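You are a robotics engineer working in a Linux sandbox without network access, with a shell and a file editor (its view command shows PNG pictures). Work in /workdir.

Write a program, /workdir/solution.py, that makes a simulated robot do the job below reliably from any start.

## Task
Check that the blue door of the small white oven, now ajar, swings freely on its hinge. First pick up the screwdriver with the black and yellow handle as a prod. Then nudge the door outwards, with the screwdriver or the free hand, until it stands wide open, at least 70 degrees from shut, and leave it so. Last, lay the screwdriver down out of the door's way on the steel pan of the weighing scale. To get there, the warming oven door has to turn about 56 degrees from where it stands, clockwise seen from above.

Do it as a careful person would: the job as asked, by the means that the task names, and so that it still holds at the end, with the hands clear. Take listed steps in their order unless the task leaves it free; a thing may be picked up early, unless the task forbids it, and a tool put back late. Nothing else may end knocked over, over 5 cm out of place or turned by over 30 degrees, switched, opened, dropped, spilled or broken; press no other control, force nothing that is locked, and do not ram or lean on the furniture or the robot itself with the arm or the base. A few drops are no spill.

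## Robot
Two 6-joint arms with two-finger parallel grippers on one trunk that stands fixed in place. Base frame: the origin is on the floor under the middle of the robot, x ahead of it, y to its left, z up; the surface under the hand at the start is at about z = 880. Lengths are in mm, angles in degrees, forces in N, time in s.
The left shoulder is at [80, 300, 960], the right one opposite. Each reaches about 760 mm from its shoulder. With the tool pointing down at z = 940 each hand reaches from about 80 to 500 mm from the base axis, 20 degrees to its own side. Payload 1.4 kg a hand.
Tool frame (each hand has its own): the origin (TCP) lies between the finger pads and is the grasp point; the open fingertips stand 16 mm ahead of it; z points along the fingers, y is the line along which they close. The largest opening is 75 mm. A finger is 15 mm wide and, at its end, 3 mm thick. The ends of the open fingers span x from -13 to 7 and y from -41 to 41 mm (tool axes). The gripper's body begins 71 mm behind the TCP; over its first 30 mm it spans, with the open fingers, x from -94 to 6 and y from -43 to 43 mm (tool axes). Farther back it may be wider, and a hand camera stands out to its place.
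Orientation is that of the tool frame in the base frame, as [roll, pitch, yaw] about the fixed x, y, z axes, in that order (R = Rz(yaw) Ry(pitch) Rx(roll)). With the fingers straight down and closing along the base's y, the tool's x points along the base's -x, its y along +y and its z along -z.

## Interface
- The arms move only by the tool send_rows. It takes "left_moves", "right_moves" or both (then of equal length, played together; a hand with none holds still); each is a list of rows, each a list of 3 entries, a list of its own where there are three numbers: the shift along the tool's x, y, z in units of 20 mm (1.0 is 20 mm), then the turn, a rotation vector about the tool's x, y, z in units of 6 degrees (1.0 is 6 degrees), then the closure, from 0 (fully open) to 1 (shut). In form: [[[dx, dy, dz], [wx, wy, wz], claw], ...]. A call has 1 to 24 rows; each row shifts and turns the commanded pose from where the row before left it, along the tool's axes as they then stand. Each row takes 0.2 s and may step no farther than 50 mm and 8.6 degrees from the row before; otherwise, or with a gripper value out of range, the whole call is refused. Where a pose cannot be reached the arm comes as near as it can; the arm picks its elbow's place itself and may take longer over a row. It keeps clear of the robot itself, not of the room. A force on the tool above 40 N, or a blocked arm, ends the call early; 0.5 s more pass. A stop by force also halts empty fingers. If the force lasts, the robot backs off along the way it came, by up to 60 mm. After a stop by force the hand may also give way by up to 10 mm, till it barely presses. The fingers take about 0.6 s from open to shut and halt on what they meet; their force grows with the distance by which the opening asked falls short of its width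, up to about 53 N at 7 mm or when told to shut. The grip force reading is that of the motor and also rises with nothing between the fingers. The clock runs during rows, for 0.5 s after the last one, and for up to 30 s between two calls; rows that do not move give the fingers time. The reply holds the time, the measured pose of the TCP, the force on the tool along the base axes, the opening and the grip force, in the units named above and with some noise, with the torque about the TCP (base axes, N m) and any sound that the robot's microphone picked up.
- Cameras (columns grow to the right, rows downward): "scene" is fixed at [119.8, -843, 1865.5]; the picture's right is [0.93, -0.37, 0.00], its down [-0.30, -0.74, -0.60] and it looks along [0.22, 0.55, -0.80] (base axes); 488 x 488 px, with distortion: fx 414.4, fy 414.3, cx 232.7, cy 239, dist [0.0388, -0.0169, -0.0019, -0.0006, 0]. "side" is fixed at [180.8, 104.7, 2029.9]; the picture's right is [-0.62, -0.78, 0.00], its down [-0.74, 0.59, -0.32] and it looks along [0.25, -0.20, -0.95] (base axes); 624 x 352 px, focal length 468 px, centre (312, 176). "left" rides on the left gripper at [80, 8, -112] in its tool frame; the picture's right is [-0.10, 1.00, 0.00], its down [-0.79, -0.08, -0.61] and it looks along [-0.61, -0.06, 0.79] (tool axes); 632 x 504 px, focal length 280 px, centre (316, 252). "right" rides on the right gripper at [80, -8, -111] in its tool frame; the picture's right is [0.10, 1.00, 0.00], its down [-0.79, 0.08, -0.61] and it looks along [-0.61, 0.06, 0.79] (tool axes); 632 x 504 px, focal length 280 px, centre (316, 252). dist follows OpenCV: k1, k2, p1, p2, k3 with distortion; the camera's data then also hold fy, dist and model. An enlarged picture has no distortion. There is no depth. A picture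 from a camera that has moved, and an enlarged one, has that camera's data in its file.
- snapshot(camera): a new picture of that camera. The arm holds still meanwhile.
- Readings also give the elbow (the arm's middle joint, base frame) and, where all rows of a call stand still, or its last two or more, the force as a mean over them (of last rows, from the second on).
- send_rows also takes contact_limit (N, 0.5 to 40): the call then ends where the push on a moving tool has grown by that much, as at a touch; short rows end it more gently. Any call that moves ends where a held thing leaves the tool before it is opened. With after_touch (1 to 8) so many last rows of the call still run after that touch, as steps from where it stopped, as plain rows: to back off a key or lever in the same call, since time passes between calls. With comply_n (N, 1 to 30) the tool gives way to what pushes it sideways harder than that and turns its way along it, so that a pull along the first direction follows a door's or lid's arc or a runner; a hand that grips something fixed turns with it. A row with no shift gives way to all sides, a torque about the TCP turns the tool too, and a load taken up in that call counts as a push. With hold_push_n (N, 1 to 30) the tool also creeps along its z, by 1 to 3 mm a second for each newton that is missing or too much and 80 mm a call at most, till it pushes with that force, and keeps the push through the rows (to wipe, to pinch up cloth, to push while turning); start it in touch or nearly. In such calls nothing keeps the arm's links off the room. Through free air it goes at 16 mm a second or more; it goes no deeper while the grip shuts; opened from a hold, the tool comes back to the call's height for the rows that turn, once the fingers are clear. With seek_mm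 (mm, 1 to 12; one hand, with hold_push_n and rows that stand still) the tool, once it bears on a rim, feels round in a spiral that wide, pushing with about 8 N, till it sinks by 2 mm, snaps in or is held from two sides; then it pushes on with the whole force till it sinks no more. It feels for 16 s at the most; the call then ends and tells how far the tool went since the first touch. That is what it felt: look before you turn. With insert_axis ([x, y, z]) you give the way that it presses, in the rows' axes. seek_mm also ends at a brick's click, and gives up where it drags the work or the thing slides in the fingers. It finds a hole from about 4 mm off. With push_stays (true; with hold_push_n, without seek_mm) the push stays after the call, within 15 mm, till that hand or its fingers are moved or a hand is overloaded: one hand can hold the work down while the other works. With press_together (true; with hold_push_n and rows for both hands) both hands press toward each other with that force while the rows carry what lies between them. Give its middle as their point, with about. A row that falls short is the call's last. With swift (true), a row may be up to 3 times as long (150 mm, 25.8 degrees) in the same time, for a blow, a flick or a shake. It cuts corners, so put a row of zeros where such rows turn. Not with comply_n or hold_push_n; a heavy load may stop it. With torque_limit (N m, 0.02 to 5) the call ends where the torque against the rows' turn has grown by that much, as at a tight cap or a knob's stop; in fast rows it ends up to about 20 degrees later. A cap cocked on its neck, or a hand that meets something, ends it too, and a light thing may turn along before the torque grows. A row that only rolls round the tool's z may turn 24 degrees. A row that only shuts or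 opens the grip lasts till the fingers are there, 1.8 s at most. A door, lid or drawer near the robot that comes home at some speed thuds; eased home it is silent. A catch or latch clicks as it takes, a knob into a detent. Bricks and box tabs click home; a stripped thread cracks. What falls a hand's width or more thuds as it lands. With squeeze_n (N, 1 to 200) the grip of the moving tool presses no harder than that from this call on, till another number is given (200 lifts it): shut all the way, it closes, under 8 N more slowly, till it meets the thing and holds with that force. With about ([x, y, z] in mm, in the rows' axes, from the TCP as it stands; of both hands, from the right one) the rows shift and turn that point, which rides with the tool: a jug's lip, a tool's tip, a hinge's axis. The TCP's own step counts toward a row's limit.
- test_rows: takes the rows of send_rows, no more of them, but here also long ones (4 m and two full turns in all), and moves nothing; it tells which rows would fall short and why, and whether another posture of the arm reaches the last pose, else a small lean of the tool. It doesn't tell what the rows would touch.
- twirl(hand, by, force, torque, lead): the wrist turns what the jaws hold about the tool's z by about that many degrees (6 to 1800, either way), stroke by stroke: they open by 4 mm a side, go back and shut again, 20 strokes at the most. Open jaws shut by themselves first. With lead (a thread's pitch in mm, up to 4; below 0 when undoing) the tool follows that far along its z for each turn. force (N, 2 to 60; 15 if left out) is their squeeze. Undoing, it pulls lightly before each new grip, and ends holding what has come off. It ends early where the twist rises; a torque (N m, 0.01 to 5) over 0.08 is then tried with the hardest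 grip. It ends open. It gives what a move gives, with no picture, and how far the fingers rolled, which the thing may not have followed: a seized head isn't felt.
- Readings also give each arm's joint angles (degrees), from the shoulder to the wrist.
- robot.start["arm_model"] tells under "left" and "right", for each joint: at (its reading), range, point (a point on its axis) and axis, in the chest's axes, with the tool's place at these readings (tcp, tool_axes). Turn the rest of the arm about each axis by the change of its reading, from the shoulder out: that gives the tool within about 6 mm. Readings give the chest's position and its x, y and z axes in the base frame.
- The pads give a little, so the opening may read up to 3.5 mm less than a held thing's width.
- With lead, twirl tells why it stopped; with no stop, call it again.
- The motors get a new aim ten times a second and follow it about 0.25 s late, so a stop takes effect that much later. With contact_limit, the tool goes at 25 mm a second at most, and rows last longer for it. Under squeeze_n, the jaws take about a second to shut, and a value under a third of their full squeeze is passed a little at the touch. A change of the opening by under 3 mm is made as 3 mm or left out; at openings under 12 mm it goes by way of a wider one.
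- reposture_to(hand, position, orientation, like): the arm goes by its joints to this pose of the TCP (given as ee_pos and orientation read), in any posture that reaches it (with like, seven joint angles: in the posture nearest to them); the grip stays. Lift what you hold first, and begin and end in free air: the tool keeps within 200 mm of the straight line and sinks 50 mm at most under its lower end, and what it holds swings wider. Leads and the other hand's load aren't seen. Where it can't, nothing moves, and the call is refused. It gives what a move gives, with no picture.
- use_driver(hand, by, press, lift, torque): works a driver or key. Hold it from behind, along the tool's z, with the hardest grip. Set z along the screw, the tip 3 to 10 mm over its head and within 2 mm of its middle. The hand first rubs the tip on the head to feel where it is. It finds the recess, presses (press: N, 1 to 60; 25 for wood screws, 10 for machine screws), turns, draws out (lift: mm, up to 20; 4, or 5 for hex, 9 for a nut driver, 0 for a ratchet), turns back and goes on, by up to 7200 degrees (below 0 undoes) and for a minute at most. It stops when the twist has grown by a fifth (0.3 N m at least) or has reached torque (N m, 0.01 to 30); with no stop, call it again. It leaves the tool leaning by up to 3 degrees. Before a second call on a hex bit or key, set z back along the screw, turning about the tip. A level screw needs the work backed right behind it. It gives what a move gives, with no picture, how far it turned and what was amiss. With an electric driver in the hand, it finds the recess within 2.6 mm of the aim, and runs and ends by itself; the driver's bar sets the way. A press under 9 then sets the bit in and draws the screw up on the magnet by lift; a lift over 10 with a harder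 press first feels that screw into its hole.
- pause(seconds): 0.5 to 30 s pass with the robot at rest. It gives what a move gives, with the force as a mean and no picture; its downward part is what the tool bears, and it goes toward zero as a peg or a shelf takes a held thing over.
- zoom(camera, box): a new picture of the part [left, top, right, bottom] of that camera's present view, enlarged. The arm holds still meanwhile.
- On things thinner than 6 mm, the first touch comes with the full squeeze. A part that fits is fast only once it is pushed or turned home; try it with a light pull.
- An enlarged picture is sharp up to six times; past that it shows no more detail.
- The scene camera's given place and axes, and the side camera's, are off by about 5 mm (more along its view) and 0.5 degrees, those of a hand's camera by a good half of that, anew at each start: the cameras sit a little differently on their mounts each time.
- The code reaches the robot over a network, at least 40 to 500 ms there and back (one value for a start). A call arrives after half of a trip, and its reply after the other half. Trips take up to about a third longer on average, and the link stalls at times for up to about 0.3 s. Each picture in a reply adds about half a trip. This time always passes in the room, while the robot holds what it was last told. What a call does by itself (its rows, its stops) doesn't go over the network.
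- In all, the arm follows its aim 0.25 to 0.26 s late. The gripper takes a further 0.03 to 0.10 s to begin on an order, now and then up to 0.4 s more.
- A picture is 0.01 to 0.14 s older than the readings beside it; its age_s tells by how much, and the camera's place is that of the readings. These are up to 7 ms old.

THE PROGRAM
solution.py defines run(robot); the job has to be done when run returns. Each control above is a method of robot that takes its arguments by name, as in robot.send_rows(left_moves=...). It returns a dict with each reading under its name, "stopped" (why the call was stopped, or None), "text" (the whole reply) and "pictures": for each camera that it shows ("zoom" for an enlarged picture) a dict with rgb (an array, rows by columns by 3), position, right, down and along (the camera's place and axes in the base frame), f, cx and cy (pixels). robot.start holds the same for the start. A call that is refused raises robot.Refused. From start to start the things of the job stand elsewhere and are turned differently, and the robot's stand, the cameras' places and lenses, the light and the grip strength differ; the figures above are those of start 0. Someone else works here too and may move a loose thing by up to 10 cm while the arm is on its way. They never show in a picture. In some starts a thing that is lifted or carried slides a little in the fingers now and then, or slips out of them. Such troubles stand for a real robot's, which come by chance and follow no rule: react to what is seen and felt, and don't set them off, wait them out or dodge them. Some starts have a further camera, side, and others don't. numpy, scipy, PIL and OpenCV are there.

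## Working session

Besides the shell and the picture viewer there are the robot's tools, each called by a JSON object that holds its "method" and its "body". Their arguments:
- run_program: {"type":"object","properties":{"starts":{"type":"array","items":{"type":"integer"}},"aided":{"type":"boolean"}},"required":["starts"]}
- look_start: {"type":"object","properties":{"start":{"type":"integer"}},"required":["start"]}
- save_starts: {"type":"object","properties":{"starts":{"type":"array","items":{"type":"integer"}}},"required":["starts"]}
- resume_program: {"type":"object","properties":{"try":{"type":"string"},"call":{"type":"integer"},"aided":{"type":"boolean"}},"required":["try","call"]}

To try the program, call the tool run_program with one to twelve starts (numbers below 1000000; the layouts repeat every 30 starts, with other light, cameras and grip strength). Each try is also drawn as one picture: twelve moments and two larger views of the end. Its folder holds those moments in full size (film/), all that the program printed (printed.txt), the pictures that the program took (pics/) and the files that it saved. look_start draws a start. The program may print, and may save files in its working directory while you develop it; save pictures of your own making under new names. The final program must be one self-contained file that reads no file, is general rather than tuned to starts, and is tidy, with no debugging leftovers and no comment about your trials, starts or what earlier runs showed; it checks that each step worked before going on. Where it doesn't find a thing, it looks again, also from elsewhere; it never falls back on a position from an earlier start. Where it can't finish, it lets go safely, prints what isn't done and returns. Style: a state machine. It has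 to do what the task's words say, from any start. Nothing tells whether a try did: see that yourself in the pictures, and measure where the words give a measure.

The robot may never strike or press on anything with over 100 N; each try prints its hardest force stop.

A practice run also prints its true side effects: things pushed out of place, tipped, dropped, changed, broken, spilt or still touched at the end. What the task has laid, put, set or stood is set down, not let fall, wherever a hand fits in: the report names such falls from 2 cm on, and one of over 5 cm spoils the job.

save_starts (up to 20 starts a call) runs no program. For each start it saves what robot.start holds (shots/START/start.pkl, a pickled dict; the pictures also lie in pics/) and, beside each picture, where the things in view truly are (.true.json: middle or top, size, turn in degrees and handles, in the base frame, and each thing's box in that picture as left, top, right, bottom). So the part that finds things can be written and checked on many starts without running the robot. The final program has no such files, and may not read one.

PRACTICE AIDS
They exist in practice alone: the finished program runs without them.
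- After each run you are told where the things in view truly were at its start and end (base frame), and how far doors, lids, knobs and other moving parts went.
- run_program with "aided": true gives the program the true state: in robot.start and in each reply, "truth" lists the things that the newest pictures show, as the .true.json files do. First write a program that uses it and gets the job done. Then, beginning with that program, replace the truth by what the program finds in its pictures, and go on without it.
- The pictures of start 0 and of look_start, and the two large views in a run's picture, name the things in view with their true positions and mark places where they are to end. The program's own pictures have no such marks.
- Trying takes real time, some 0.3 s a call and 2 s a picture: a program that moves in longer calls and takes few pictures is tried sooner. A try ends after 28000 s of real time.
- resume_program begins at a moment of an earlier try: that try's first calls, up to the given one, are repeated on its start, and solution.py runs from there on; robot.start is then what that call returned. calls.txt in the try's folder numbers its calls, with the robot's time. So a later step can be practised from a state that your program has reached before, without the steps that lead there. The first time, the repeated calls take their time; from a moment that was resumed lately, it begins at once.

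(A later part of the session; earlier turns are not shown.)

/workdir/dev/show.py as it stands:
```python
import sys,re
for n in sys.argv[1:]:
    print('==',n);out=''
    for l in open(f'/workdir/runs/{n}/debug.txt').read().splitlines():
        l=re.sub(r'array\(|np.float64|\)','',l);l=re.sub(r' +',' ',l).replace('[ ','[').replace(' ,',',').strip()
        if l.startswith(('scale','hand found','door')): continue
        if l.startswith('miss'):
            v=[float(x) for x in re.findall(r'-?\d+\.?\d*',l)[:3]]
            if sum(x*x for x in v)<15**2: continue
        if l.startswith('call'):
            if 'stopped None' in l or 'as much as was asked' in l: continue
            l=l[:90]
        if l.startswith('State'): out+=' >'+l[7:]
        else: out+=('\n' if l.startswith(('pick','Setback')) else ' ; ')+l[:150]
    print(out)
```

{"method": "run_program", "body": {"starts": [1040,1041,1042,1043,1044,1045,1046,1047,1048,1049,1050,1051]}}

```text
start 1040: the program ran to its end; ended at 103 s after 47 calls; force stops 0; side effects: none; picture: runs/034_start1040/film.png
truly, at the start (base frame, mm): flat screwdriver middle [519.0, -308.0, 895.0], turned -17.0 degrees; warming oven door middle [753.0, -141.0, 1037.0], turned to 30.0 degrees (shut 0.0, open 100.0); parts scale pan top [307.0, -597.0, 930.0], turned 134.0 degrees; scale power key middle [139.0, -509.0, 914.0], slid to -0.0 (shut 0.0, open 2.0); scale tare key middle [103.0, -543.0, 914.0], slid to -0.0 (shut 0.0, open 2.0); parts scale middle [283.0, -571.0, 905.0], turned 134.0 degrees; left checking bench drawer middle [594.0, -351.0, 757.0], slid to 0.0 (shut 0.0, open 465.0); warming oven dial middle [623.0, -361.0, 985.0], turned to 0.0 degrees (shut 0.0, open 135.0); skirted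 relay middle [71.0, -679.0, 903.0], turned 135.0 degrees
truly, at the end (base frame, mm): flat screwdriver middle [338.0, -601.0, 945.0], turned -17.0 degrees; warming oven door middle [789.0, 13.0, 1037.0], turned to 85.4 degrees (shut 0.0, open 100.0); parts scale pan top [307.0, -597.0, 930.0], turned 134.0 degrees
truly, parts that move: warming oven door turns from 0 (shut) to 100 (open) degrees: 30 at the start, 30 to 85.4 on the way, 85.4 at the end; scale power key slides from 0 (shut) to 2 (open) mm: -0 at the start, -0 to -0 on the way, -0 at the end; scale tare key slides from 0 (shut) to 2 (open) mm: -0 at the start, -0 to -0 on the way, -0 at the end; left checking bench drawer slides from 0 (shut) to 465 (open) mm: 0 at the start, 0 to 0 on the way, 0 at the end; warming oven dial turns from 0 (shut) to 135 (open) degrees: 0 at the start, 0 to 0 on the way, 0 at the end; relay test key slides from 0 (shut) to 2 (open) mm: -0 at the start, -0 to -0 on the way, -0 at the end; middle checking bench drawer slides from 0 (shut) to 465 (open) mm: 0 at the start, 0 to 0 on the way, 0 at the end
survey assess choose reach recover withdraw survey assess choose reach aim grasp check_grip line_up push check_door check_grip lay withdraw survey assess report
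Setback: the hand did not arrive

start 1041: the program ran to its end; ended at 123 s after 64 calls; force stops 0; side effects: none; picture: runs/034_start1041/film.png
truly, at the start (base frame, mm): flat screwdriver middle [595.0, -251.0, 895.0], turned -168.0 degrees; warming oven door middle [789.0, -106.0, 1037.0], turned to 30.0 degrees (shut 0.0, open 100.0); parts scale pan top [373.0, -585.0, 930.0], turned 135.0 degrees; scale power key middle [204.0, -501.0, 914.0], slid to -0.0 (shut 0.0, open 2.0); scale tare key middle [168.0, -536.0, 914.0], slid to -0.0 (shut 0.0, open 2.0); parts scale middle [349.0, -561.0, 905.0], turned 135.0 degrees; left checking bench drawer middle [629.0, -315.0, 757.0], slid to 0.0 (shut 0.0, open 465.0); warming oven dial middle [658.0, -326.0, 985.0], turned to 0.0 degrees (shut 0.0, open 135.0); skirted relay middle [106.0, -643.0, 903.0], turned 135.0 degrees
truly, at the end (base frame, mm): flat screwdriver middle [387.0, -574.0, 945.0], turned 3.0 degrees; warming oven door middle [827.0, 52.0, 1037.0], turned to 87.0 degrees (shut 0.0, open 100.0); parts scale pan top [373.0, -585.0, 930.0], turned 135.0 degrees; scale power key middle [204.0, -501.0, 914.0], slid to -0.0 (shut 0.0, open 2.0)
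truly, parts that move: warming oven door turns from 0 (shut) to 100 (open) degrees: 30 at the start, 30 to 87 on the way, 87 at the end; scale power key slides from 0 (shut) to 2 (open) mm: -0 at the start, -0 to -0 on the way, -0 at the end; scale tare key slides from 0 (shut) to 2 (open) mm: -0 at the start, -0 to -0 on the way, -0 at the end; left checking bench drawer slides from 0 (shut) to 465 (open) mm: 0 at the start, 0 to 0 on the way, 0 at the end; warming oven dial turns from 0 (shut) to 135 (open) degrees: 0 at the start, 0 to 0 on the way, 0 at the end
survey assess choose reach aim grasp check_grip relay withdraw survey assess choose reach aim grasp check_grip line_up push check_door check_grip lay withdraw survey assess report

start 1042: the program ran to its end; ended at 154 s after 66 calls; force stops 0; side effects: none; picture: runs/034_start1042/film.png
truly, at the start (base frame, mm): flat screwdriver middle [581.0, -392.0, 895.0], turned 33.0 degrees; warming oven door middle [718.0, -176.0, 1037.0], turned to 30.0 degrees (shut 0.0, open 100.0); parts scale pan top [362.0, -678.0, 930.0], turned 135.0 degrees; scale power key middle [192.0, -593.0, 914.0], slid to -0.0 (shut 0.0, open 2.0); scale tare key middle [157.0, -628.0, 914.0], slid to -0.0 (shut 0.0, open 2.0); parts scale middle [337.0, -653.0, 905.0], turned 135.0 degrees; skirted relay middle [35.0, -714.0, 903.0], turned 135.0 degrees; skirted relay middle [-14.0, -764.0, 903.0], turned 135.0 degrees; relay tester middle [95.0, -873.0, 911.0], turned 135.0 degrees; warming oven dial middle [587.0, -396.0, 985.0], turned to 0.0 degrees (shut 0.0, open 135.0)
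truly, at the end (base frame, mm): flat screwdriver middle [353.0, -644.0, 945.0], turned 80.0 degrees; warming oven door middle [754.0, -21.0, 1037.0], turned to 85.9 degrees (shut 0.0, open 100.0); parts scale pan top [362.0, -678.0, 930.0], turned 135.0 degrees
truly, parts that move: warming oven door turns from 0 (shut) to 100 (open) degrees: 30 at the start, 30 to 85.9 on the way, 85.9 at the end; scale power key slides from 0 (shut) to 2 (open) mm: -0 at the start, -0 to -0 on the way, -0 at the end; scale tare key slides from 0 (shut) to 2 (open) mm: -0 at the start, -0 to -0 on the way, -0 at the end; warming oven dial turns from 0 (shut) to 135 (open) degrees: 0 at the start, 0 to 0 on the way, 0 at the end; left checking bench drawer slides from 0 (shut) to 465 (open) mm: 0 at the start, 0 to 0 on the way, 0 at the end; relay test key slides from 0 (shut) to 2 (open) mm: -0 at the start, -0 to -0 on the way, -0 at the end
survey assess choose reach aim grasp check_grip relay withdraw survey assess choose reach aim grasp check_grip line_up push check_door check_grip lay withdraw survey assess report

start 1043: the program ran to its end; ended at 117 s after 58 calls; force stops 0; side effects: none; picture: runs/034_start1043/film.png
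truly, at the start (base frame, mm): flat screwdriver middle [480.0, -306.0, 895.0], turned -35.0 degrees; warming oven door middle [718.0, -176.0, 1037.0], turned to 30.0 degrees (shut 0.0, open 100.0); parts scale pan top [362.0, -677.0, 930.0], turned 135.0 degrees; scale power key middle [192.0, -593.0, 914.0], slid to -0.0 (shut 0.0, open 2.0); scale tare key middle [157.0, -628.0, 914.0], slid to -0.0 (shut 0.0, open 2.0); parts scale middle [337.0, -653.0, 905.0], turned 135.0 degrees; skirted relay middle [35.0, -714.0, 903.0], turned 135.0 degrees; skirted relay middle [-14.0, -764.0, 903.0], turned 135.0 degrees; relay tester middle [95.0, -873.0, 911.0], turned 135.0 degrees; skirted relay middle [-64.0, -813.0, 903.0], turned 135.0 degrees; warming oven dial middle [587.0, -396.0, 985.0], turned to 0.0 degrees (shut 0.0, open 135.0)
truly, at the end (base frame, mm): flat screwdriver middle [373.0, -655.0, 941.0], turned 22.0 degrees; warming oven door middle [755.0, -20.0, 1037.0], turned to 86.2 degrees (shut 0.0, open 100.0); parts scale pan top [362.0, -677.0, 930.0], turned 135.0 degrees
truly, parts that move: warming oven door turns from 0 (shut) to 100 (open) degrees: 30 at the start, 30 to 86.2 on the way, 86.2 at the end; scale power key slides from 0 (shut) to 2 (open) mm: -0 at the start, -0 to -0 on the way, -0 at the end; scale tare key slides from 0 (shut) to 2 (open) mm: -0 at the start, -0 to -0 on the way, -0 at the end; warming oven dial turns from 0 (shut) to 135 (open) degrees: 0 at the start, 0 to 0 on the way, 0 at the end; left checking bench drawer slides from 0 (shut) to 465 (open) mm: 0 at the start, 0 to 0 on the way, 0 at the end; middle checking bench drawer slides from 0 (shut) to 465 (open) mm: 0 at the start, 0 to 0 on the way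, 0 at the end
survey assess choose reach aim choose reach aim grasp recover withdraw survey assess choose reach aim grasp check_grip line_up push check_door check_grip lay withdraw survey assess report
Setback: stopped in row 6 (right hand): the held thing left the tool; the commanded pose is now the

start 1044: the program ran to its end; ended at 139 s after 66 calls; force stops 0; side effects: none; picture: runs/034_start1044/film.png
truly, at the start (base frame, mm): flat screwdriver middle [405.0, -453.0, 895.0], turned 166.0 degrees; warming oven door middle [683.0, -212.0, 1037.0], turned to 30.0 degrees (shut 0.0, open 100.0); parts scale pan top [264.0, -689.0, 930.0], turned 135.0 degrees; scale power key middle [95.0, -604.0, 914.0], slid to -0.0 (shut 0.0, open 2.0); scale tare key middle [59.0, -639.0, 914.0], slid to -0.0 (shut 0.0, open 2.0); parts scale middle [240.0, -664.0, 905.0], turned 135.0 degrees; skirted relay middle [0.0, -750.0, 903.0], turned 135.0 degrees; skirted relay middle [-49.0, -799.0, 903.0], turned 135.0 degrees; relay test key middle [18.0, -866.0, 930.0], slid to -0.0 (shut 0.0, open 2.0); relay tester middle [60.0, -909.0, 911.0], turned 135.0 degrees; warming oven dial middle [552.0, -432.0, 985.0], turned to 0.0 degrees (shut 0.0, open 135.0); skirted relay middle [-99.0, -849.0, 903.0], turned 135.0 degrees; middle checking bench drawer middle [48.0, -896.0, 757.0], slid to 0.0 (shut 0.0, open 465.0); left checking bench drawer middle [523.0, -421.0, 757.0], slid to 0.0 (shut 0.0, open 465.0)
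truly, at the end (base frame, mm): flat screwdriver middle [253.0, -656.0, 945.0], turned 75.0 degrees; warming oven door middle [721.0, -54.0, 1037.0], turned to 87.1 degrees (shut 0.0, open 100.0); parts scale pan top [264.0, -689.0, 930.0], turned 135.0 degrees
truly, parts that move: warming oven door turns from 0 (shut) to 100 (open) degrees: 30 at the start, 30 to 87.1 on the way, 87.1 at the end; scale power key slides from 0 (shut) to 2 (open) mm: -0 at the start, -0 to -0 on the way, -0 at the end; scale tare key slides from 0 (shut) to 2 (open) mm: -0 at the start, -0 to -0 on the way, -0 at the end; relay test key slides from 0 (shut) to 2 (open) mm: -0 at the start, -0 to -0 on the way, -0 at the end; warming oven dial turns from 0 (shut) to 135 (open) degrees: 0 at the start, 0 to 0 on the way, 0 at the end; middle checking bench drawer slides from 0 (shut) to 465 (open) mm: 0 at the start, 0 to 0 on the way, 0 at the end; left checking bench drawer slides from 0 (shut) to 465 (open) mm: 0 at the start, 0 to 0 on the way, 0 at the end
survey assess choose reach aim grasp check_grip relay withdraw survey assess choose reach aim grasp check_grip line_up push check_door check_grip lay withdraw survey assess report

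start 1045: the program ran to its end; ended at 76 s after 38 calls; force stops 0; side effects: none; picture: runs/034_start1045/film.png
truly, at the start (base frame, mm): flat screwdriver middle [467.0, -364.0, 895.0], turned 70.0 degrees; warming oven door middle [718.0, -176.0, 1037.0], turned to 30.0 degrees (shut 0.0, open 100.0); parts scale pan top [281.0, -634.0, 930.0], turned 135.0 degrees; scale power key middle [111.0, -549.0, 914.0], slid to -0.0 (shut 0.0, open 2.0); scale tare key middle [76.0, -585.0, 914.0], slid to -0.0 (shut 0.0, open 2.0); parts scale middle [256.0, -610.0, 905.0], turned 135.0 degrees; skirted relay middle [35.0, -714.0, 903.0], turned 135.0 degrees; skirted relay middle [-14.0, -764.0, 903.0], turned 135.0 degrees; relay tester middle [95.0, -873.0, 911.0], turned 135.0 degrees; skirted relay middle [-64.0, -813.0, 903.0], turned 135.0 degrees; warming oven dial middle [587.0, -396.0, 985.0], turned to 0.0 degrees (shut 0.0, open 135.0); red reject bin middle [461.0, -843.0, 942.0], turned 135.0 degrees
truly, at the end (base frame, mm): flat screwdriver middle [294.0, -633.0, 945.0], turned -3.0 degrees; warming oven door middle [754.0, -21.0, 1037.0], turned to 85.7 degrees (shut 0.0, open 100.0); parts scale pan top [281.0, -634.0, 930.0], turned 135.0 degrees
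truly, parts that move: warming oven door turns from 0 (shut) to 100 (open) degrees: 30 at the start, 30 to 85.7 on the way, 85.7 at the end; scale power key slides from 0 (shut) to 2 (open) mm: -0 at the start, -0 to -0 on the way, -0 at the end; scale tare key slides from 0 (shut) to 2 (open) mm: -0 at the start, -0 to -0 on the way, -0 at the end; warming oven dial turns from 0 (shut) to 135 (open) degrees: 0 at the start, 0 to 0 on the way, 0 at the end; left checking bench drawer slides from 0 (shut) to 465 (open) mm: 0 at the start, 0 to 0 on the way, 0 at the end
survey assess choose reach aim grasp check_grip line_up push check_door check_grip lay withdraw survey assess report

start 1046: the program ran to its end; ended at 96 s after 112 calls; force stops 0; side effects: flat screwdriver on the floor; flat screwdriver was dropped, not set down; picture: runs/034_start1046/film.png
truly, at the start (base frame, mm): flat screwdriver middle [445.0, -407.0, 895.0], turned -29.0 degrees; warming oven door middle [647.0, -247.0, 1037.0], turned to 30.0 degrees (shut 0.0, open 100.0); parts scale pan top [228.0, -723.0, 930.0], turned 135.0 degrees; scale power key middle [58.0, -638.0, 914.0], slid to -0.0 (shut 0.0, open 2.0); parts scale middle [203.0, -698.0, 905.0], turned 135.0 degrees; scale tare key middle [23.0, -673.0, 914.0], slid to -0.0 (shut 0.0, open 2.0); skirted relay middle [-35.0, -785.0, 903.0], turned 135.0 degrees; warming oven dial middle [516.0, -467.0, 985.0], turned to 0.0 degrees (shut 0.0, open 135.0); skirted relay middle [-85.0, -834.0, 903.0], turned 135.0 degrees; relay test key middle [-18.0, -902.0, 930.0], slid to -0.0 (shut 0.0, open 2.0); left checking bench drawer middle [488.0, -457.0, 757.0], slid to 0.0 (shut 0.0, open 465.0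); relay tester middle [25.0, -944.0, 911.0], turned 135.0 degrees
truly, at the end (base frame, mm): flat screwdriver middle [114.0, -153.0, 53.0], turned 179.0 degrees; warming oven door middle [648.0, -249.0, 1037.0], turned to 29.3 degrees (shut 0.0, open 100.0); parts scale pan top [228.0, -723.0, 930.0], turned 135.0 degrees
truly, parts that move: warming oven door turns from 0 (shut) to 100 (open) degrees: 30 at the start, 29.3 to 30 on the way, 29.3 at the end; scale power key slides from 0 (shut) to 2 (open) mm: -0 at the start, -0 to -0 on the way, -0 at the end; scale tare key slides from 0 (shut) to 2 (open) mm: -0 at the start, -0 to -0 on the way, -0 at the end; warming oven dial turns from 0 (shut) to 135 (open) degrees: 0 at the start, 0 to 0 on the way, 0 at the end; relay test key slides from 0 (shut) to 2 (open) mm: -0 at the start, -0 to -0 on the way, -0 at the end; left checking bench drawer slides from 0 (shut) to 465 (open) mm: 0 at the start, 0 to 0 on the way, 0 at the end
survey assess choose reach aim grasp check_grip line_up recover withdraw survey assess choose reach aim grasp check_grip line_up recover withdraw survey search survey search survey search survey search survey search survey search survey search survey search give_up withdraw report
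Setback: stopped in row 4 (right hand): the held thing left the tool; the commanded pose is now the 
Setback: stopped in row 9 (right hand): the held thing left the tool; the commanded pose is now the 
Not done: the door stands 29 degrees from shut
Not done: the screwdriver is not seen on the pan

start 1047: the program ran to its end; ended at 79 s after 40 calls; force stops 0; side effects: none; picture: runs/034_start1047/film.png
truly, at the start (base frame, mm): flat screwdriver middle [571.0, -306.0, 895.0], turned -39.0 degrees; warming oven door middle [753.0, -141.0, 1037.0], turned to 30.0 degrees (shut 0.0, open 100.0); parts scale pan top [402.0, -637.0, 930.0], turned 135.0 degrees; scale power key middle [233.0, -552.0, 914.0], slid to -0.0 (shut 0.0, open 2.0); left checking bench drawer middle [594.0, -351.0, 757.0], slid to 0.0 (shut 0.0, open 465.0); scale tare key middle [197.0, -588.0, 914.0], slid to -0.0 (shut 0.0, open 2.0); warming oven dial middle [622.0, -361.0, 985.0], turned to 0.0 degrees (shut 0.0, open 135.0); parts scale middle [378.0, -612.0, 905.0], turned 135.0 degrees
truly, at the end (base frame, mm): flat screwdriver middle [441.0, -631.0, 945.0], turned -14.0 degrees; warming oven door middle [796.0, 21.0, 1037.0], turned to 89.2 degrees (shut 0.0, open 100.0); parts scale pan top [402.0, -637.0, 930.0], turned 135.0 degrees
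truly, parts that move: warming oven door turns from 0 (shut) to 100 (open) degrees: 30 at the start, 30 to 89.2 on the way, 89.2 at the end; scale power key slides from 0 (shut) to 2 (open) mm: -0 at the start, -0 to -0 on the way, -0 at the end; left checking bench drawer slides from 0 (shut) to 465 (open) mm: 0 at the start, 0 to 0 on the way, 0 at the end; scale tare key slides from 0 (shut) to 2 (open) mm: -0 at the start, -0 to -0 on the way, -0 at the end; warming oven dial turns from 0 (shut) to 135 (open) degrees: 0 at the start, 0 to 0 on the way, 0 at the end
survey assess choose reach aim grasp check_grip line_up push check_door check_grip lay withdraw survey assess report

start 1048: the program ran to its end; ended at 154 s after 80 calls; force stops 0; side effects: none; picture: runs/034_start1048/film.png
truly, at the start (base frame, mm): flat screwdriver middle [553.0, -383.0, 895.0], turned -132.0 degrees; warming oven door middle [789.0, -176.0, 1037.0], turned to 30.0 degrees (shut 0.0, open 100.0); parts scale pan top [349.0, -631.0, 930.0], turned 135.0 degrees; scale power key middle [179.0, -547.0, 914.0], slid to -0.0 (shut 0.0, open 2.0); scale tare key middle [144.0, -582.0, 914.0], slid to -0.0 (shut 0.0, open 2.0); parts scale middle [324.0, -607.0, 905.0], turned 135.0 degrees; skirted relay middle [106.0, -714.0, 903.0], turned 135.0 degrees; skirted relay middle [57.0, -764.0, 903.0], turned 135.0 degrees; relay test key middle [124.0, -831.0, 930.0], slid to -0.0 (shut 0.0, open 2.0); skirted relay middle [7.0, -813.0, 903.0], turned 135.0 degrees; relay tester middle [166.0, -873.0, 911.0], turned 135.0 degrees; middle checking bench drawer middle [154.0, -861.0, 757.0], slid to 0.0 (shut 0.0, open 465.0)
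truly, at the end (base frame, mm): flat screwdriver middle [353.0, -605.0, 945.0], turned 68.0 degrees; warming oven door middle [826.0, -20.0, 1037.0], turned to 86.4 degrees (shut 0.0, open 100.0); parts scale pan top [349.0, -631.0, 930.0], turned 135.0 degrees
truly, parts that move: warming oven door turns from 0 (shut) to 100 (open) degrees: 30 at the start, 30 to 86.4 on the way, 86.4 at the end; scale power key slides from 0 (shut) to 2 (open) mm: -0 at the start, -0 to -0 on the way, -0 at the end; scale tare key slides from 0 (shut) to 2 (open) mm: -0 at the start, -0 to -0 on the way, -0 at the end; relay test key slides from 0 (shut) to 2 (open) mm: -0 at the start, -0 to -0 on the way, -0 at the end; middle checking bench drawer slides from 0 (shut) to 465 (open) mm: 0 at the start, 0 to 0 on the way, 0 at the end; warming oven dial turns from 0 (shut) to 135 (open) degrees: 0 at the start, 0 to 0 on the way, 0 at the end; left checking bench drawer slides from 0 (shut) to 465 (open) mm: 0 at the start, 0 to 0 on the way, 0 at the end
survey assess choose reach aim choose reach aim choose reach aim grasp check_grip relay withdraw survey assess choose reach aim grasp check_grip line_up push check_door check_grip lay withdraw survey assess report

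start 1049: the program ran to its end; ended at 92 s after 43 calls; force stops 0; side effects: none; picture: runs/034_start1049/film.png
truly, at the start (base frame, mm): flat screwdriver middle [463.0, -480.0, 895.0], turned -70.0 degrees; warming oven door middle [718.0, -176.0, 1037.0], turned to 30.0 degrees (shut 0.0, open 100.0); parts scale pan top [370.0, -723.0, 930.0], turned 135.0 degrees; scale power key middle [200.0, -639.0, 914.0], slid to -0.0 (shut 0.0, open 2.0); scale tare key middle [165.0, -674.0, 914.0], slid to -0.0 (shut 0.0, open 2.0); skirted relay middle [35.0, -714.0, 903.0], turned 135.0 degrees; parts scale middle [345.0, -699.0, 905.0], turned 135.0 degrees; skirted relay middle [-14.0, -764.0, 903.0], turned 135.0 degrees; relay tester middle [95.0, -873.0, 911.0], turned 135.0 degrees; skirted relay middle [-64.0, -813.0, 903.0], turned 135.0 degrees; middle checking bench drawer middle [83.0, -861.0, 757.0], slid to 0.0 (shut 0.0, open 465.0); warming oven dial middle [587.0, -396.0, 985.0], turned to 0.0 degrees (shut 0.0, open 135.0)
truly, at the end (base frame, mm): flat screwdriver middle [384.0, -734.0, 945.0], turned -77.0 degrees; warming oven door middle [760.0, -15.0, 1037.0], turned to 88.8 degrees (shut 0.0, open 100.0); parts scale pan top [370.0, -723.0, 930.0], turned 135.0 degrees
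truly, parts that move: warming oven door turns from 0 (shut) to 100 (open) degrees: 30 at the start, 30 to 88.8 on the way, 88.8 at the end; scale power key slides from 0 (shut) to 2 (open) mm: -0 at the start, -0 to -0 on the way, -0 at the end; scale tare key slides from 0 (shut) to 2 (open) mm: -0 at the start, -0 to -0 on the way, -0 at the end; middle checking bench drawer slides from 0 (shut) to 465 (open) mm: 0 at the start, 0 to 0 on the way, 0 at the end; warming oven dial turns from 0 (shut) to 135 (open) degrees: 0 at the start, 0 to 0 on the way, 0 at the end; left checking bench drawer slides from 0 (shut) to 465 (open) mm: 0 at the start, 0 to 0 on the way, 0 at the end
survey assess choose reach aim grasp check_grip line_up push check_door check_grip lay withdraw survey assess report

start 1050: the program ran to its end; ended at 81 s after 41 calls; force stops 0; side effects: none; picture: runs/034_start1050/film.png
truly, at the start (base frame, mm): flat screwdriver middle [469.0, -418.0, 895.0], turned -112.0 degrees; warming oven door middle [718.0, -176.0, 1037.0], turned to 30.0 degrees (shut 0.0, open 100.0); parts scale pan top [262.0, -616.0, 930.0], turned 135.0 degrees; scale power key middle [93.0, -531.0, 914.0], slid to -0.0 (shut 0.0, open 2.0); parts scale middle [238.0, -591.0, 905.0], turned 135.0 degrees; scale tare key middle [57.0, -567.0, 914.0], slid to -0.0 (shut 0.0, open 2.0); skirted relay middle [35.0, -714.0, 903.0], turned 135.0 degrees; skirted relay middle [-14.0, -764.0, 903.0], turned 135.0 degrees; relay test key middle [53.0, -831.0, 930.0], slid to -0.0 (shut 0.0, open 2.0); relay tester middle [95.0, -873.0, 911.0], turned 135.0 degrees; skirted relay middle [-64.0, -813.0, 903.0], turned 135.0 degrees; red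 reject bin middle [443.0, -824.0, 942.0], turned 135.0 degrees; warming oven dial middle [587.0, -396.0, 985.0], turned to 0.0 degrees (shut 0.0, open 135.0)
truly, at the end (base frame, mm): flat screwdriver middle [282.0, -597.0, 945.0], turned 17.0 degrees; warming oven door middle [754.0, -21.0, 1037.0], turned to 85.7 degrees (shut 0.0, open 100.0); parts scale pan top [262.0, -616.0, 930.0], turned 135.0 degrees
truly, parts that move: warming oven door turns from 0 (shut) to 100 (open) degrees: 30 at the start, 30 to 85.7 on the way, 85.7 at the end; scale power key slides from 0 (shut) to 2 (open) mm: -0 at the start, -0 to -0 on the way, -0 at the end; scale tare key slides from 0 (shut) to 2 (open) mm: -0 at the start, -0 to -0 on the way, -0 at the end; relay test key slides from 0 (shut) to 2 (open) mm: -0 at the start, -0 to -0 on the way, -0 at the end; warming oven dial turns from 0 (shut) to 135 (open) degrees: 0 at the start, 0 to 0 on the way, 0 at the end; left checking bench drawer slides from 0 (shut) to 465 (open) mm: 0 at the start, 0 to 0 on the way, 0 at the end
survey assess choose reach aim grasp check_grip line_up push check_door check_grip lay withdraw survey assess report

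start 1051: the program ran to its end; ended at 83 s after 41 calls; force stops 0; side effects: none; picture: runs/034_start1051/film.png
truly, at the start (base frame, mm): flat screwdriver middle [511.0, -401.0, 895.0], turned -124.0 degrees; warming oven door middle [753.0, -141.0, 1037.0], turned to 30.0 degrees (shut 0.0, open 100.0); parts scale pan top [342.0, -625.0, 930.0], turned 135.0 degrees; scale power key middle [173.0, -540.0, 914.0], slid to -0.0 (shut 0.0, open 2.0); scale tare key middle [137.0, -576.0, 914.0], slid to -0.0 (shut 0.0, open 2.0); parts scale middle [317.0, -600.0, 905.0], turned 135.0 degrees; skirted relay middle [71.0, -679.0, 903.0], turned 135.0 degrees; skirted relay middle [21.0, -728.0, 903.0], turned 135.0 degrees; relay test key middle [88.0, -795.0, 930.0], slid to -0.0 (shut 0.0, open 2.0); relay tester middle [131.0, -838.0, 911.0], turned 135.0 degrees; skirted relay middle [-28.0, -778.0, 903.0], turned 135.0 degrees; middle checking bench drawer middle [119.0, -826.0, 757.0], slid to 0.0 (shut 0.0, open 465.0)
truly, at the end (base frame, mm): flat screwdriver middle [336.0, -608.0, 945.0], turned 66.0 degrees; warming oven door middle [793.0, 18.0, 1037.0], turned to 87.7 degrees (shut 0.0, open 100.0); parts scale pan top [342.0, -625.0, 930.0], turned 135.0 degrees
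truly, parts that move: warming oven door turns from 0 (shut) to 100 (open) degrees: 30 at the start, 30 to 87.7 on the way, 87.7 at the end; scale power key slides from 0 (shut) to 2 (open) mm: -0 at the start, -0 to -0 on the way, -0 at the end; scale tare key slides from 0 (shut) to 2 (open) mm: -0 at the start, -0 to -0 on the way, -0 at the end; relay test key slides from 0 (shut) to 2 (open) mm: -0 at the start, -0 to -0 on the way, -0 at the end; middle checking bench drawer slides from 0 (shut) to 465 (open) mm: 0 at the start, 0 to 0 on the way, 0 at the end; warming oven dial turns from 0 (shut) to 135 (open) degrees: 0 at the start, 0 to 0 on the way, 0 at the end; left checking bench drawer slides from 0 (shut) to 465 (open) mm: 0 at the start, 0 to 0 on the way, 0 at the end
survey assess choose reach aim grasp check_grip line_up push check_door check_grip lay withdraw survey assess report
```

```bash
cd /workdir/dev; python3 show.py 034_start1046 034_start1040 034_start1048 034_start1043 | cut -c1-1500; grep -h "pick gap" ../runs/034_*/debug.txt | awk '{print $3}' | sort -n | tr '\n' ' '
```

```text
== 034_start1046
 >survey ; found [([392.6, -376.6, 895.5], (1.5, ([394., -378.4, 895.4], (1.7] >assess >choose
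pick 0.5 right 61.41428571428571 [-5. -0. 3.9] [-0.9 0. -0.5] [0.5 0. -0.9] False >reach ; path {'door': 59, 'panel': 93, 'dial': 93, 'bench': 64, 'scale': 44, 'pan': 34} >aim ; seen ([4.9, 0.8, -3.6], [2.3, 3.8, -2. ]
pick gap 39 ; seen ([-0.9, -0.6, 0.4], [-0.2, -0.3, -0.3]
pick gap 39 >grasp ; touch [4.1 2.3 -0.2] [0.7, 0.1, 3.4] ; grip 33.0 55.7 [4.2 2.3 -0.5] >check_grip ; load fit [2.1 0.9 2.9 -2.6 -0.3] 0.10 80 -0.46 / [-19. -11.8 5.8 -3.3 -0.3] 0.35 91 0.44 / >line_up ; prod 4.2 [-14.5 0.8 97.2 45. 83.7 -91.3] [25.7 26.6 72.9 48.1 103.3 -59.6] [21.1 290. 988.3 86. 252.8 945.1] ; path {'door': 33, 'panel': 23, 'dial': 25, 'bench': 7, 'scale': 120, 'pan': 120} ; call 16 stopped stopped in row 4 (right hand: the held thing left the tool; the commanded 
Setback: stopped in row 4 (right hand: the held thing left the tool; the commanded pose is now the measured one >recover >withdraw ; path {'door': 32, 'panel': 75, 'dial': 50, 'bench': 73, 'scale': 75, 'pan': 75} >survey ; found [([391., -236.5, 895.3], (1.5, ([389.3, -240., 895.4], (1.4] >assess >choose
pick 0.5 right 61.41428571428571 [-5. -0. 3.9] [-0.9 0. -0.5] [0.5 0. -0.9] False >reach ; path {'door': 76, 'panel': 76, 'dial': 76, 'bench': 67, 'scale': 76, 'pan': 76} >aim ; seen ([0.1, -4.5, -2.1], [1.4, 4.6, 1.2]
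pick gap 39 ; seen ([0.4, -0.4, 0.5], [0., 0.1, 0.2]
pick gap 39 >grasp ; touch [1.7 0.5 -3.8] [1.1, 0.6, 3.4] ; grip 33.3 56.2 [0. -4.7 -3.8] ; miss [-11.2 1.7 -18.9] [-0.3 3.9 -1. ] F [0.7, -0.3, -5.3] w 33.0 t 49.3 >check_grip ; load fit [-3.4 -1.3 -1.4 2.4 0.3] 0.20 98 0.39 / [-3.1 -7. 5.8 3.7 -0.5] 0.20 101 0.71 / >line_up ; prod 4.6 [-17.2 -9.4 116.8 20.7 81.9 -97.4] [27.3 14.9 98.1 20.6 111.5 -67.9] [21.1 290. 983.6 86. 255.8 945. ] ; path {'door': -12, 'panel': 37, 'dial': 27, 'bench': 7, 'scale': 122, 'pan': 122} ; call 35 stopped stopped in row 9 (right hand: the held thing left the tool; the commanded 
Setback: stopped in row 9 (right hand: the held thing left the tool; the commanded pose is now the measured one >recover >withdraw ; path {'door': 41, 'panel': 75, 'dial': 75, 'bench': 75, 'scale': 75, 'pan': 75} >survey ; found [None, None] ; found [None, None, None, None] >search ; path {'door': 75, 'panel': 75, 'dial': 75, 'bench': 75, 'scale': 75, 'pan': 75} >survey ; found [None, None] ; found [None, None, None, None] >search ; path {'door': 76, 'panel': 76, 'dial': 76, 'bench': 76, 'scale': 76, 'pan': 76} >survey ; found [None, None] ; found [None, None, None, None] >search ; path {'door': 62, 'panel': 75, 'dial': 75, 'bench': 75, 'scale': 75, 'pan': 75} >survey ; found [None, None] ; found [None, None, None, None] >search ; path {'door': 59, 'panel': 75, 'dial': 75, 'bench': 75, 'scale': 75, 'pan': 75} >survey ; found [None, None] ; found [None, None, None, None] >search ; path {'door': 64, 'panel': 75, 'dial': 75, 'bench': 75, 'scale': 75, 'pan': 75} >survey ; found [None, None] ; found [None, None, None, None] >search ; path {'door': 75, 'panel': 75, 'dial': 75, 'bench': 75, 'scale': 75, 'pan': 75} >survey ; found [None, None] ; found [None, None, None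, None] >search ; path {'door': 75, 'panel': 75, 'dial': 75, 'bench': 75, 'scale': 75, 'pan': 75} >survey ; found [None, None] ; found [None, None, None, None] >search >give_up >withdraw ; path {'door': 58, 'panel': 75, 'dial': 75, 'bench': 75, 'scale': 75, 'pan': 75} >report ; Not done: the door stands 29 degrees from 
== 034_start1040
 >survey ; found [([463.5, -289.9, 895.4], (1.7, ([464.8, -290.3, 895.5], (1.6] >assess >choose
pick 0.0 right 61.41428571428571 [-5. -0. 3.5] [-1. 0. -0.2] [0.2 0. -1. ] False >reach ; path {'door': -12, 'panel': -12, 'dial': -12, 'bench': -12, 'scale': -12, 'pan': -12} ; miss [-209.3 -14.7 -86.2] [-8.4 -31.2 -36. ] F [0.8, 0.0, 1.0] w 60.9 t 8.2
Setback: the hand did not arrive >recover >withdraw ; path {'door': -10, 'panel': -10, 'dial': -10, 'bench': -10, 'scale': -10, 'pan': -10} >survey ; found [([463.3, -289.7, 895.4], (1.7, ([464.7, -290.2, 895.5], (1.6] >assess >choose
pick 0.0 right 61.41428571428571 [-5. -0. 3.5] [-1. 0. -0.2] [0.2 0. -1. ] False >reach ; path {'door': 55, 'panel': 78, 'dial': 78, 'bench': 68, 'scale': 78, 'pan': 78} >aim ; seen ([1.9, -8.3, -8.1], [0.7, 2., 3.9]
pick gap 34 ; seen ([0.9, 3.4, 1.4], [0.2, 0.5, 0. ]
pick gap 34 >grasp ; touch [-0.7 -4. 4. ] [2.6, 1.0, 4.8] ; grip 31.8 58.9 [-2.9 -8.9 3.1] ; miss [-1.6 0.9 -18.8] [-0.2 1.9 -0. ] F [-0.6, -0.5, -2.9] w 31.8 t 36.8 >check_grip ; load fit [0.1 1.3 1.3 4.4 -0.4] 0.71 89 0.91 / [-0.1 1.6 1.6 4.4 -0.4] 0.72 89 0.90 / >line_up ; prod 4.2 [6.1 26. 126.4 -73.3 113.5 -110.1] [35.8 57.5 80.3 -54.5 138.4 -108.4] [21.3 282.2 1013.7 85.9 267.6 945.3] ; path {'door': 31, 'panel': 25, 'dial': 16, 'bench': 29, 'scale': 68, 'pan': 62} ; load fit [-0.3 0.5 1.1 -0.3 -3.1] 0.70 90 0.83 / [-0.1 0.2 0.9 -0.4 -3. ] 0.70 90 0.82 / >push >check_door >check_grip ; load fit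 [0.5 -1.1 -1.3 -0. -1.9] 0.57 89 0.72 / [-1.6 1.8 0.4 0.1 -2.3] 0.57 88 0.76 / >lay ; path {'door': 59, 'panel': 35, 'dial': 28, 'bench': 33, 'scale': 41, 'pan': 29} ; load fit [0.6 -1.1 0.5 -0.3 -0.7] 0.76 91 0.84 / [1.1 -1.8 -0.1 -0.3 -0.7] 0.76 90 0.88 / ; touch [-0.4 -1.5 2. ] [2.4, -4.8, 7.0] >withdraw ; path {'door': 78, 'panel': 78, 'dial': 78, 'bench': 78, 'scale': 67, 'pan': 51} >survey ; found [([284.7, -581.2, 945.3], (1.3, ([284.3, -582., 945.4], (1.4] >assess >report ; Done: the door stands 85 degrees from shut ; Done: the screwdriver lies on the pan
== 034_start1048
 >survey ; found [([589.1, -339.5, 895.4], (1.4, ([588.8, -337., 895.4], (1.6] >assess >choose
pick 4.0 right 44.879999999999995 [14. -2.3 9.1] [1. 0. -0.2] [-0.2 0.2 -1. ] False >reach ; path {'door': 44, 'panel': 34, 'dial': 34, 'bench': 67, 'scale': 49, 'pan': 37} >aim ; seen ([43.7, -56.2, 1.5], [-1.8, 1.6, 3.6] >choose ; costs inf 9.529806840154698
pick 6.7 right 36.0 [70. -1. 8.4] [-0.9 -0. 0.3] [-0.3 0.1 -0.9] True >reach ; path {'door': 45, 'panel': 28, 'dial': 42, 'bench': 67, 'scale': 73, 'pan': 62} >aim ; seen ([-11.2, 0.3, -6.2], [-0.4, 0.3, 2.1]
pick gap 22 ; seen ([-0.4, 5.3, 13. ], [3.6, -2.7, 1.1] ; miss [1.8 0.9 15.4] [-1.8 0.6 -1.5] F [3.6, -2.4, 2.8] w 36.0 t 27.3 >choose ; costs 17.225233839458458 9.43215626139708
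pick 6.6 right 36.0 [70. -1. 8.4] [-0.9 -0. 0.3] [-0.3 0.1 -0.9] True >reach ; path {'door': 168, 'panel': 34, 'dial': 62, 'bench': 63, 'scale': 69, 'pan': 57} >aim ; seen ([-0.1, -3.7, -0.1], [1.1, -0.8, -0.6]
pick gap 22 ; seen ([-0.3, 0.5, 7.4], [1.8, -1.4, 0.1]
pick gap 22 >grasp ; touch [4.5 -2.1 -8.4] [2.5, -2.1, 3.9] ; grip 5.0 54.6 [0.4 1.5 -10.5] ; miss [1.6 5. -23. ] [1.1 -0.5 0.5] F [0.2, 1.3, -2.2] w 5.0 t 44.3 >check_grip ; load fit [-1. 3.9 5.1 -0. 1.1] 0.87 60 0.73 / [-0.8 1.5 8.5 0.2 1.3] 0.83 63 0.73 / >relay ; path {'door': 93, 'panel': 26, 'dial': 2, 'bench': 34, 'scale': 32, 'pan': 34} ; load fit [-0.2 0.5 0.4 -0.1 0.5] 0.88 59 0.72 / [-0. -1.5 3.2 0.2 0.7] 0.86 63 0.73 / ; touch [3.7 2. 1.9] [-0.2, -1.5, 4.5] ; miss [-1.3 4.4 -15.2] [1.6 -0.5 0.3] F [0.6, 0.7, -2.4] w 29.0 t 59.5 >withdraw ; path {'door': 78, 'panel': 78, 'dial': 78, 'bench': 44, 'scale': 51, 'pan': 38} >survey ; found [([537.1, -340.5, 895.5], (1.4, ([536.8, -336.7, 895.4], (1.6] >assess >choose
pick 0.2 right 61.41428571428571 [-5. -0. 3.9] [0.9 0. -0.3] [-0.3 0. -0.9] False >reach ; path {'door': 32, 'panel': 46, 'dial': 49, 'bench': 67, 'scale': 77, 'pan': 77} >aim ; seen ([6.9, -1.5, 1.9], [-0.3, 0.2, 4.8]
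pick gap 37 ; seen ([-1., -0.1, 1.4], [0.2, -0.1, 1.4]
pick gap 37 >grasp ; touch [1.8 -0.9 -7. ] [3.4, -1.7, 4.1] ; grip 33.6 55.0 [2.7 -0.7 -7. ] >check_grip ; load fit [-1.4 -4.7 -2.1 2.5 -1.7] 0.76 79 0.78 / [-1.2 -4.8 -1.9 2.5 -1.7] 0.76 79 0.78 / >line_up ; prod 2.1 [4.9 35.6 120.6 -62.8 152.2 89. ] [30.3 56.6 80.4 -48.4 157.7 82.2] [21.4 290.4 960.2 85.9 290. 954.2] ; path {'door': 19, 'panel': 36, 'dial': 29, 'bench': 30, 'scale': 29, 'pan': 29} ; load fit [1.3 0.8 -1.3 0.5 -0.5] 0.62 79 0.69 / [1. 1.2 -1.4 0.4 -0.5] 0.59 78 0.71 / >push ; miss [2.3 7.5 -15.1] [0.2 1.7 -1.2] F [5.4, 3.1, -4.1] w 33.5 t 121.3 >check_door >check_grip ; load fit [-0.1 0.4 1.2 -0.4 0.1] 0.67 78 0.73 / [-0.3 0.6 1.1 -0.4 0.1] 0.68 78 0.74 / >lay ; path {'door': 58, 'panel': 40, 'dial': 31, 'bench': 19, 'scale': 44, 'pan': 30} ; load fit [-1. -1.5 -0.4 -0.4 0.6] 0.58 77 0.84 / [-1.2 -2.1 -1.6 0.1 0.2] 0.57 79 0.83 / ; touch [-0.8 -1.4 5.4] [3.5, -5.0, 7.1] >withdraw ; path {'door': 78, 'panel': 78, 'dial': 78, 'bench': 78, 'scale': 68, 'pan': 52} >survey ; found [([331.3, -661.1, 945.9], (1.1, ([331.9, -655.9, 945.5], (1.5] >assess >report ; Done: the door stands 86 degrees from shut ; Done: the screwdriver lies on the pan
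== 034_start1043
 >survey ; found [([431.3, -270., 895.6], (1.6, ([434., -271.5, 895.5], (1.6] >assess >choose
pick 0.2 right 61.41428571428571 [-5. -0. 3.9] [-0.9 0. -0.3] [0.3 0. -0.9] False >reach ; path {'door': 55, 'panel': 89, 'dial': 90, 'bench': 67, 'scale': 39, 'pan': 46} >aim ; seen ([-46.3, -67.5, -5.2], [1.9, 2.4, -5.8] >choose
pick 0.9 right 61.41428571428571 [-5. -1. 8.5] [-1. -0. 0.2] [-0.2 0.1 -1. ] False >reach ; path {'door': 55, 'panel': 33, 'dial': 64, 'bench': 64, 'scale': 77, 'pan': 83} >aim ; seen ([1.2, 2.9, -7.4], [-0.2, -0.2, -0.7]
pick gap 26 ; seen ([1.6, 2.1, 1.9], [1.1, 1.2, 0.2]
pick gap 26 >grasp ; touch [-2.1 -2.8 3.2] [1.2, -1.8, 4.0] ; grip 29.3 50.7 [-1.9 -2.3 2.3] ; call 16 stopped stopped in row 6 (right hand: the held thing left the tool; the commanded 
Setback: stopped in row 6 (right hand: the held thing left the tool; the commanded pose is now the measured one >recover >withdraw ; path {'door': 44, 'panel': 33, 'dial': 57, 'bench': 36, 'scale': 64, 'pan': 64} >survey ; found [([388.4, -333.1, 895.5], (1.6, ([388.7, -334.1, 895.4], (1.5] >assess >choose
pick 1.1 right 61.41428571428571 [-5. -1. 8.5] [-1. -0. 0.2] [-0.2 0.1 -1. ] False >reach ; path {'door': 39, 'panel': 31, 'dial': 71, 'bench': 67, 'scale': 76, 'pan': 76} >aim ; seen ([-3.6, -1., -6.8], [-0.3, -0.4, -1.9]
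pick gap 26 ; seen ([2., -0.2, 1.6], [1.2, 1.5, 0.1]
pick gap 26 >grasp ; touch [-1.2 0.1 3. ] [2.3, -1.3, 4.2] ; grip 29.0 50.9 [-1.2 0.3 2.5] >check_grip ; load fit [2.8 -2.5 3.2 2.5 -0.8] 0.88 83 0.85 / [2.8 -2.6 3.3 2.6 -0.8] 0.88 83 0.85 / >line_up ; prod 2.9 [8.4 25.6 128.6 -77.2 138.1 -106.6] [37.3 61.6 81.5 -70.9 156.9 -106.6] [21. 287.3 1021.6 85.9 273.1 959.9] ; path {'door': 32, 'panel': 30, 'dial': 23, 'bench': 32, 'scale': 76, 'pan': 86} ; load fit [-0.2 -0. -1.2 -0.7 -0.5] 0.81 84 0.85 / [-0.3 0.1 -1.1 -0.7 -0.5] 0.81 84 0.85 / >push >check_door >check_grip ; load fit [-2.5 2. 0.6 0.6 0.8] 0.81 86 0.83 / [-2.5 2.3 0.9 0.7 0.7] 0.80 86 0.83 / >lay ; path {'door': 51, 'panel': 29, 'dial': 29, 'bench': 25, 'scale': 42, 'pan': 29} ; load fit [1.1 -2.7 3.4 -1.4 0. ] 0.87 82 0.81 / [1.1 -2.3 3.8 -1.4 0. ] 0.84 82 0.80 / ; touch [-0.2 -0.2 -5.1] [2.9, -1.0, 5.0] ; miss [-5.6 1.8 -19.9] [-2.9 0.9 -0.9] F [-5.6, 2.2, -3.0] w 52.8 t 109.0 >withdraw ; path {'door': 75, 'panel': 48, 'dial': 75, 'bench': 75, 'scale': 60, 'pan': 44} >survey ; found [([321.3, -673.6, 945.3], (1.2, ([321.7, -674.5, 945.3], (1.3] >assess >report ; Done: the door stands 86 degrees from shut ; Done: the screwdriver lies on the pan
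7 8 9 9 11 12 12 14 16 17 17 17 22 22 22 22 23 24 24 26 26 26 26 34 34 34 35 36 37 37 37 37 39 39 39 39 39 39 
```

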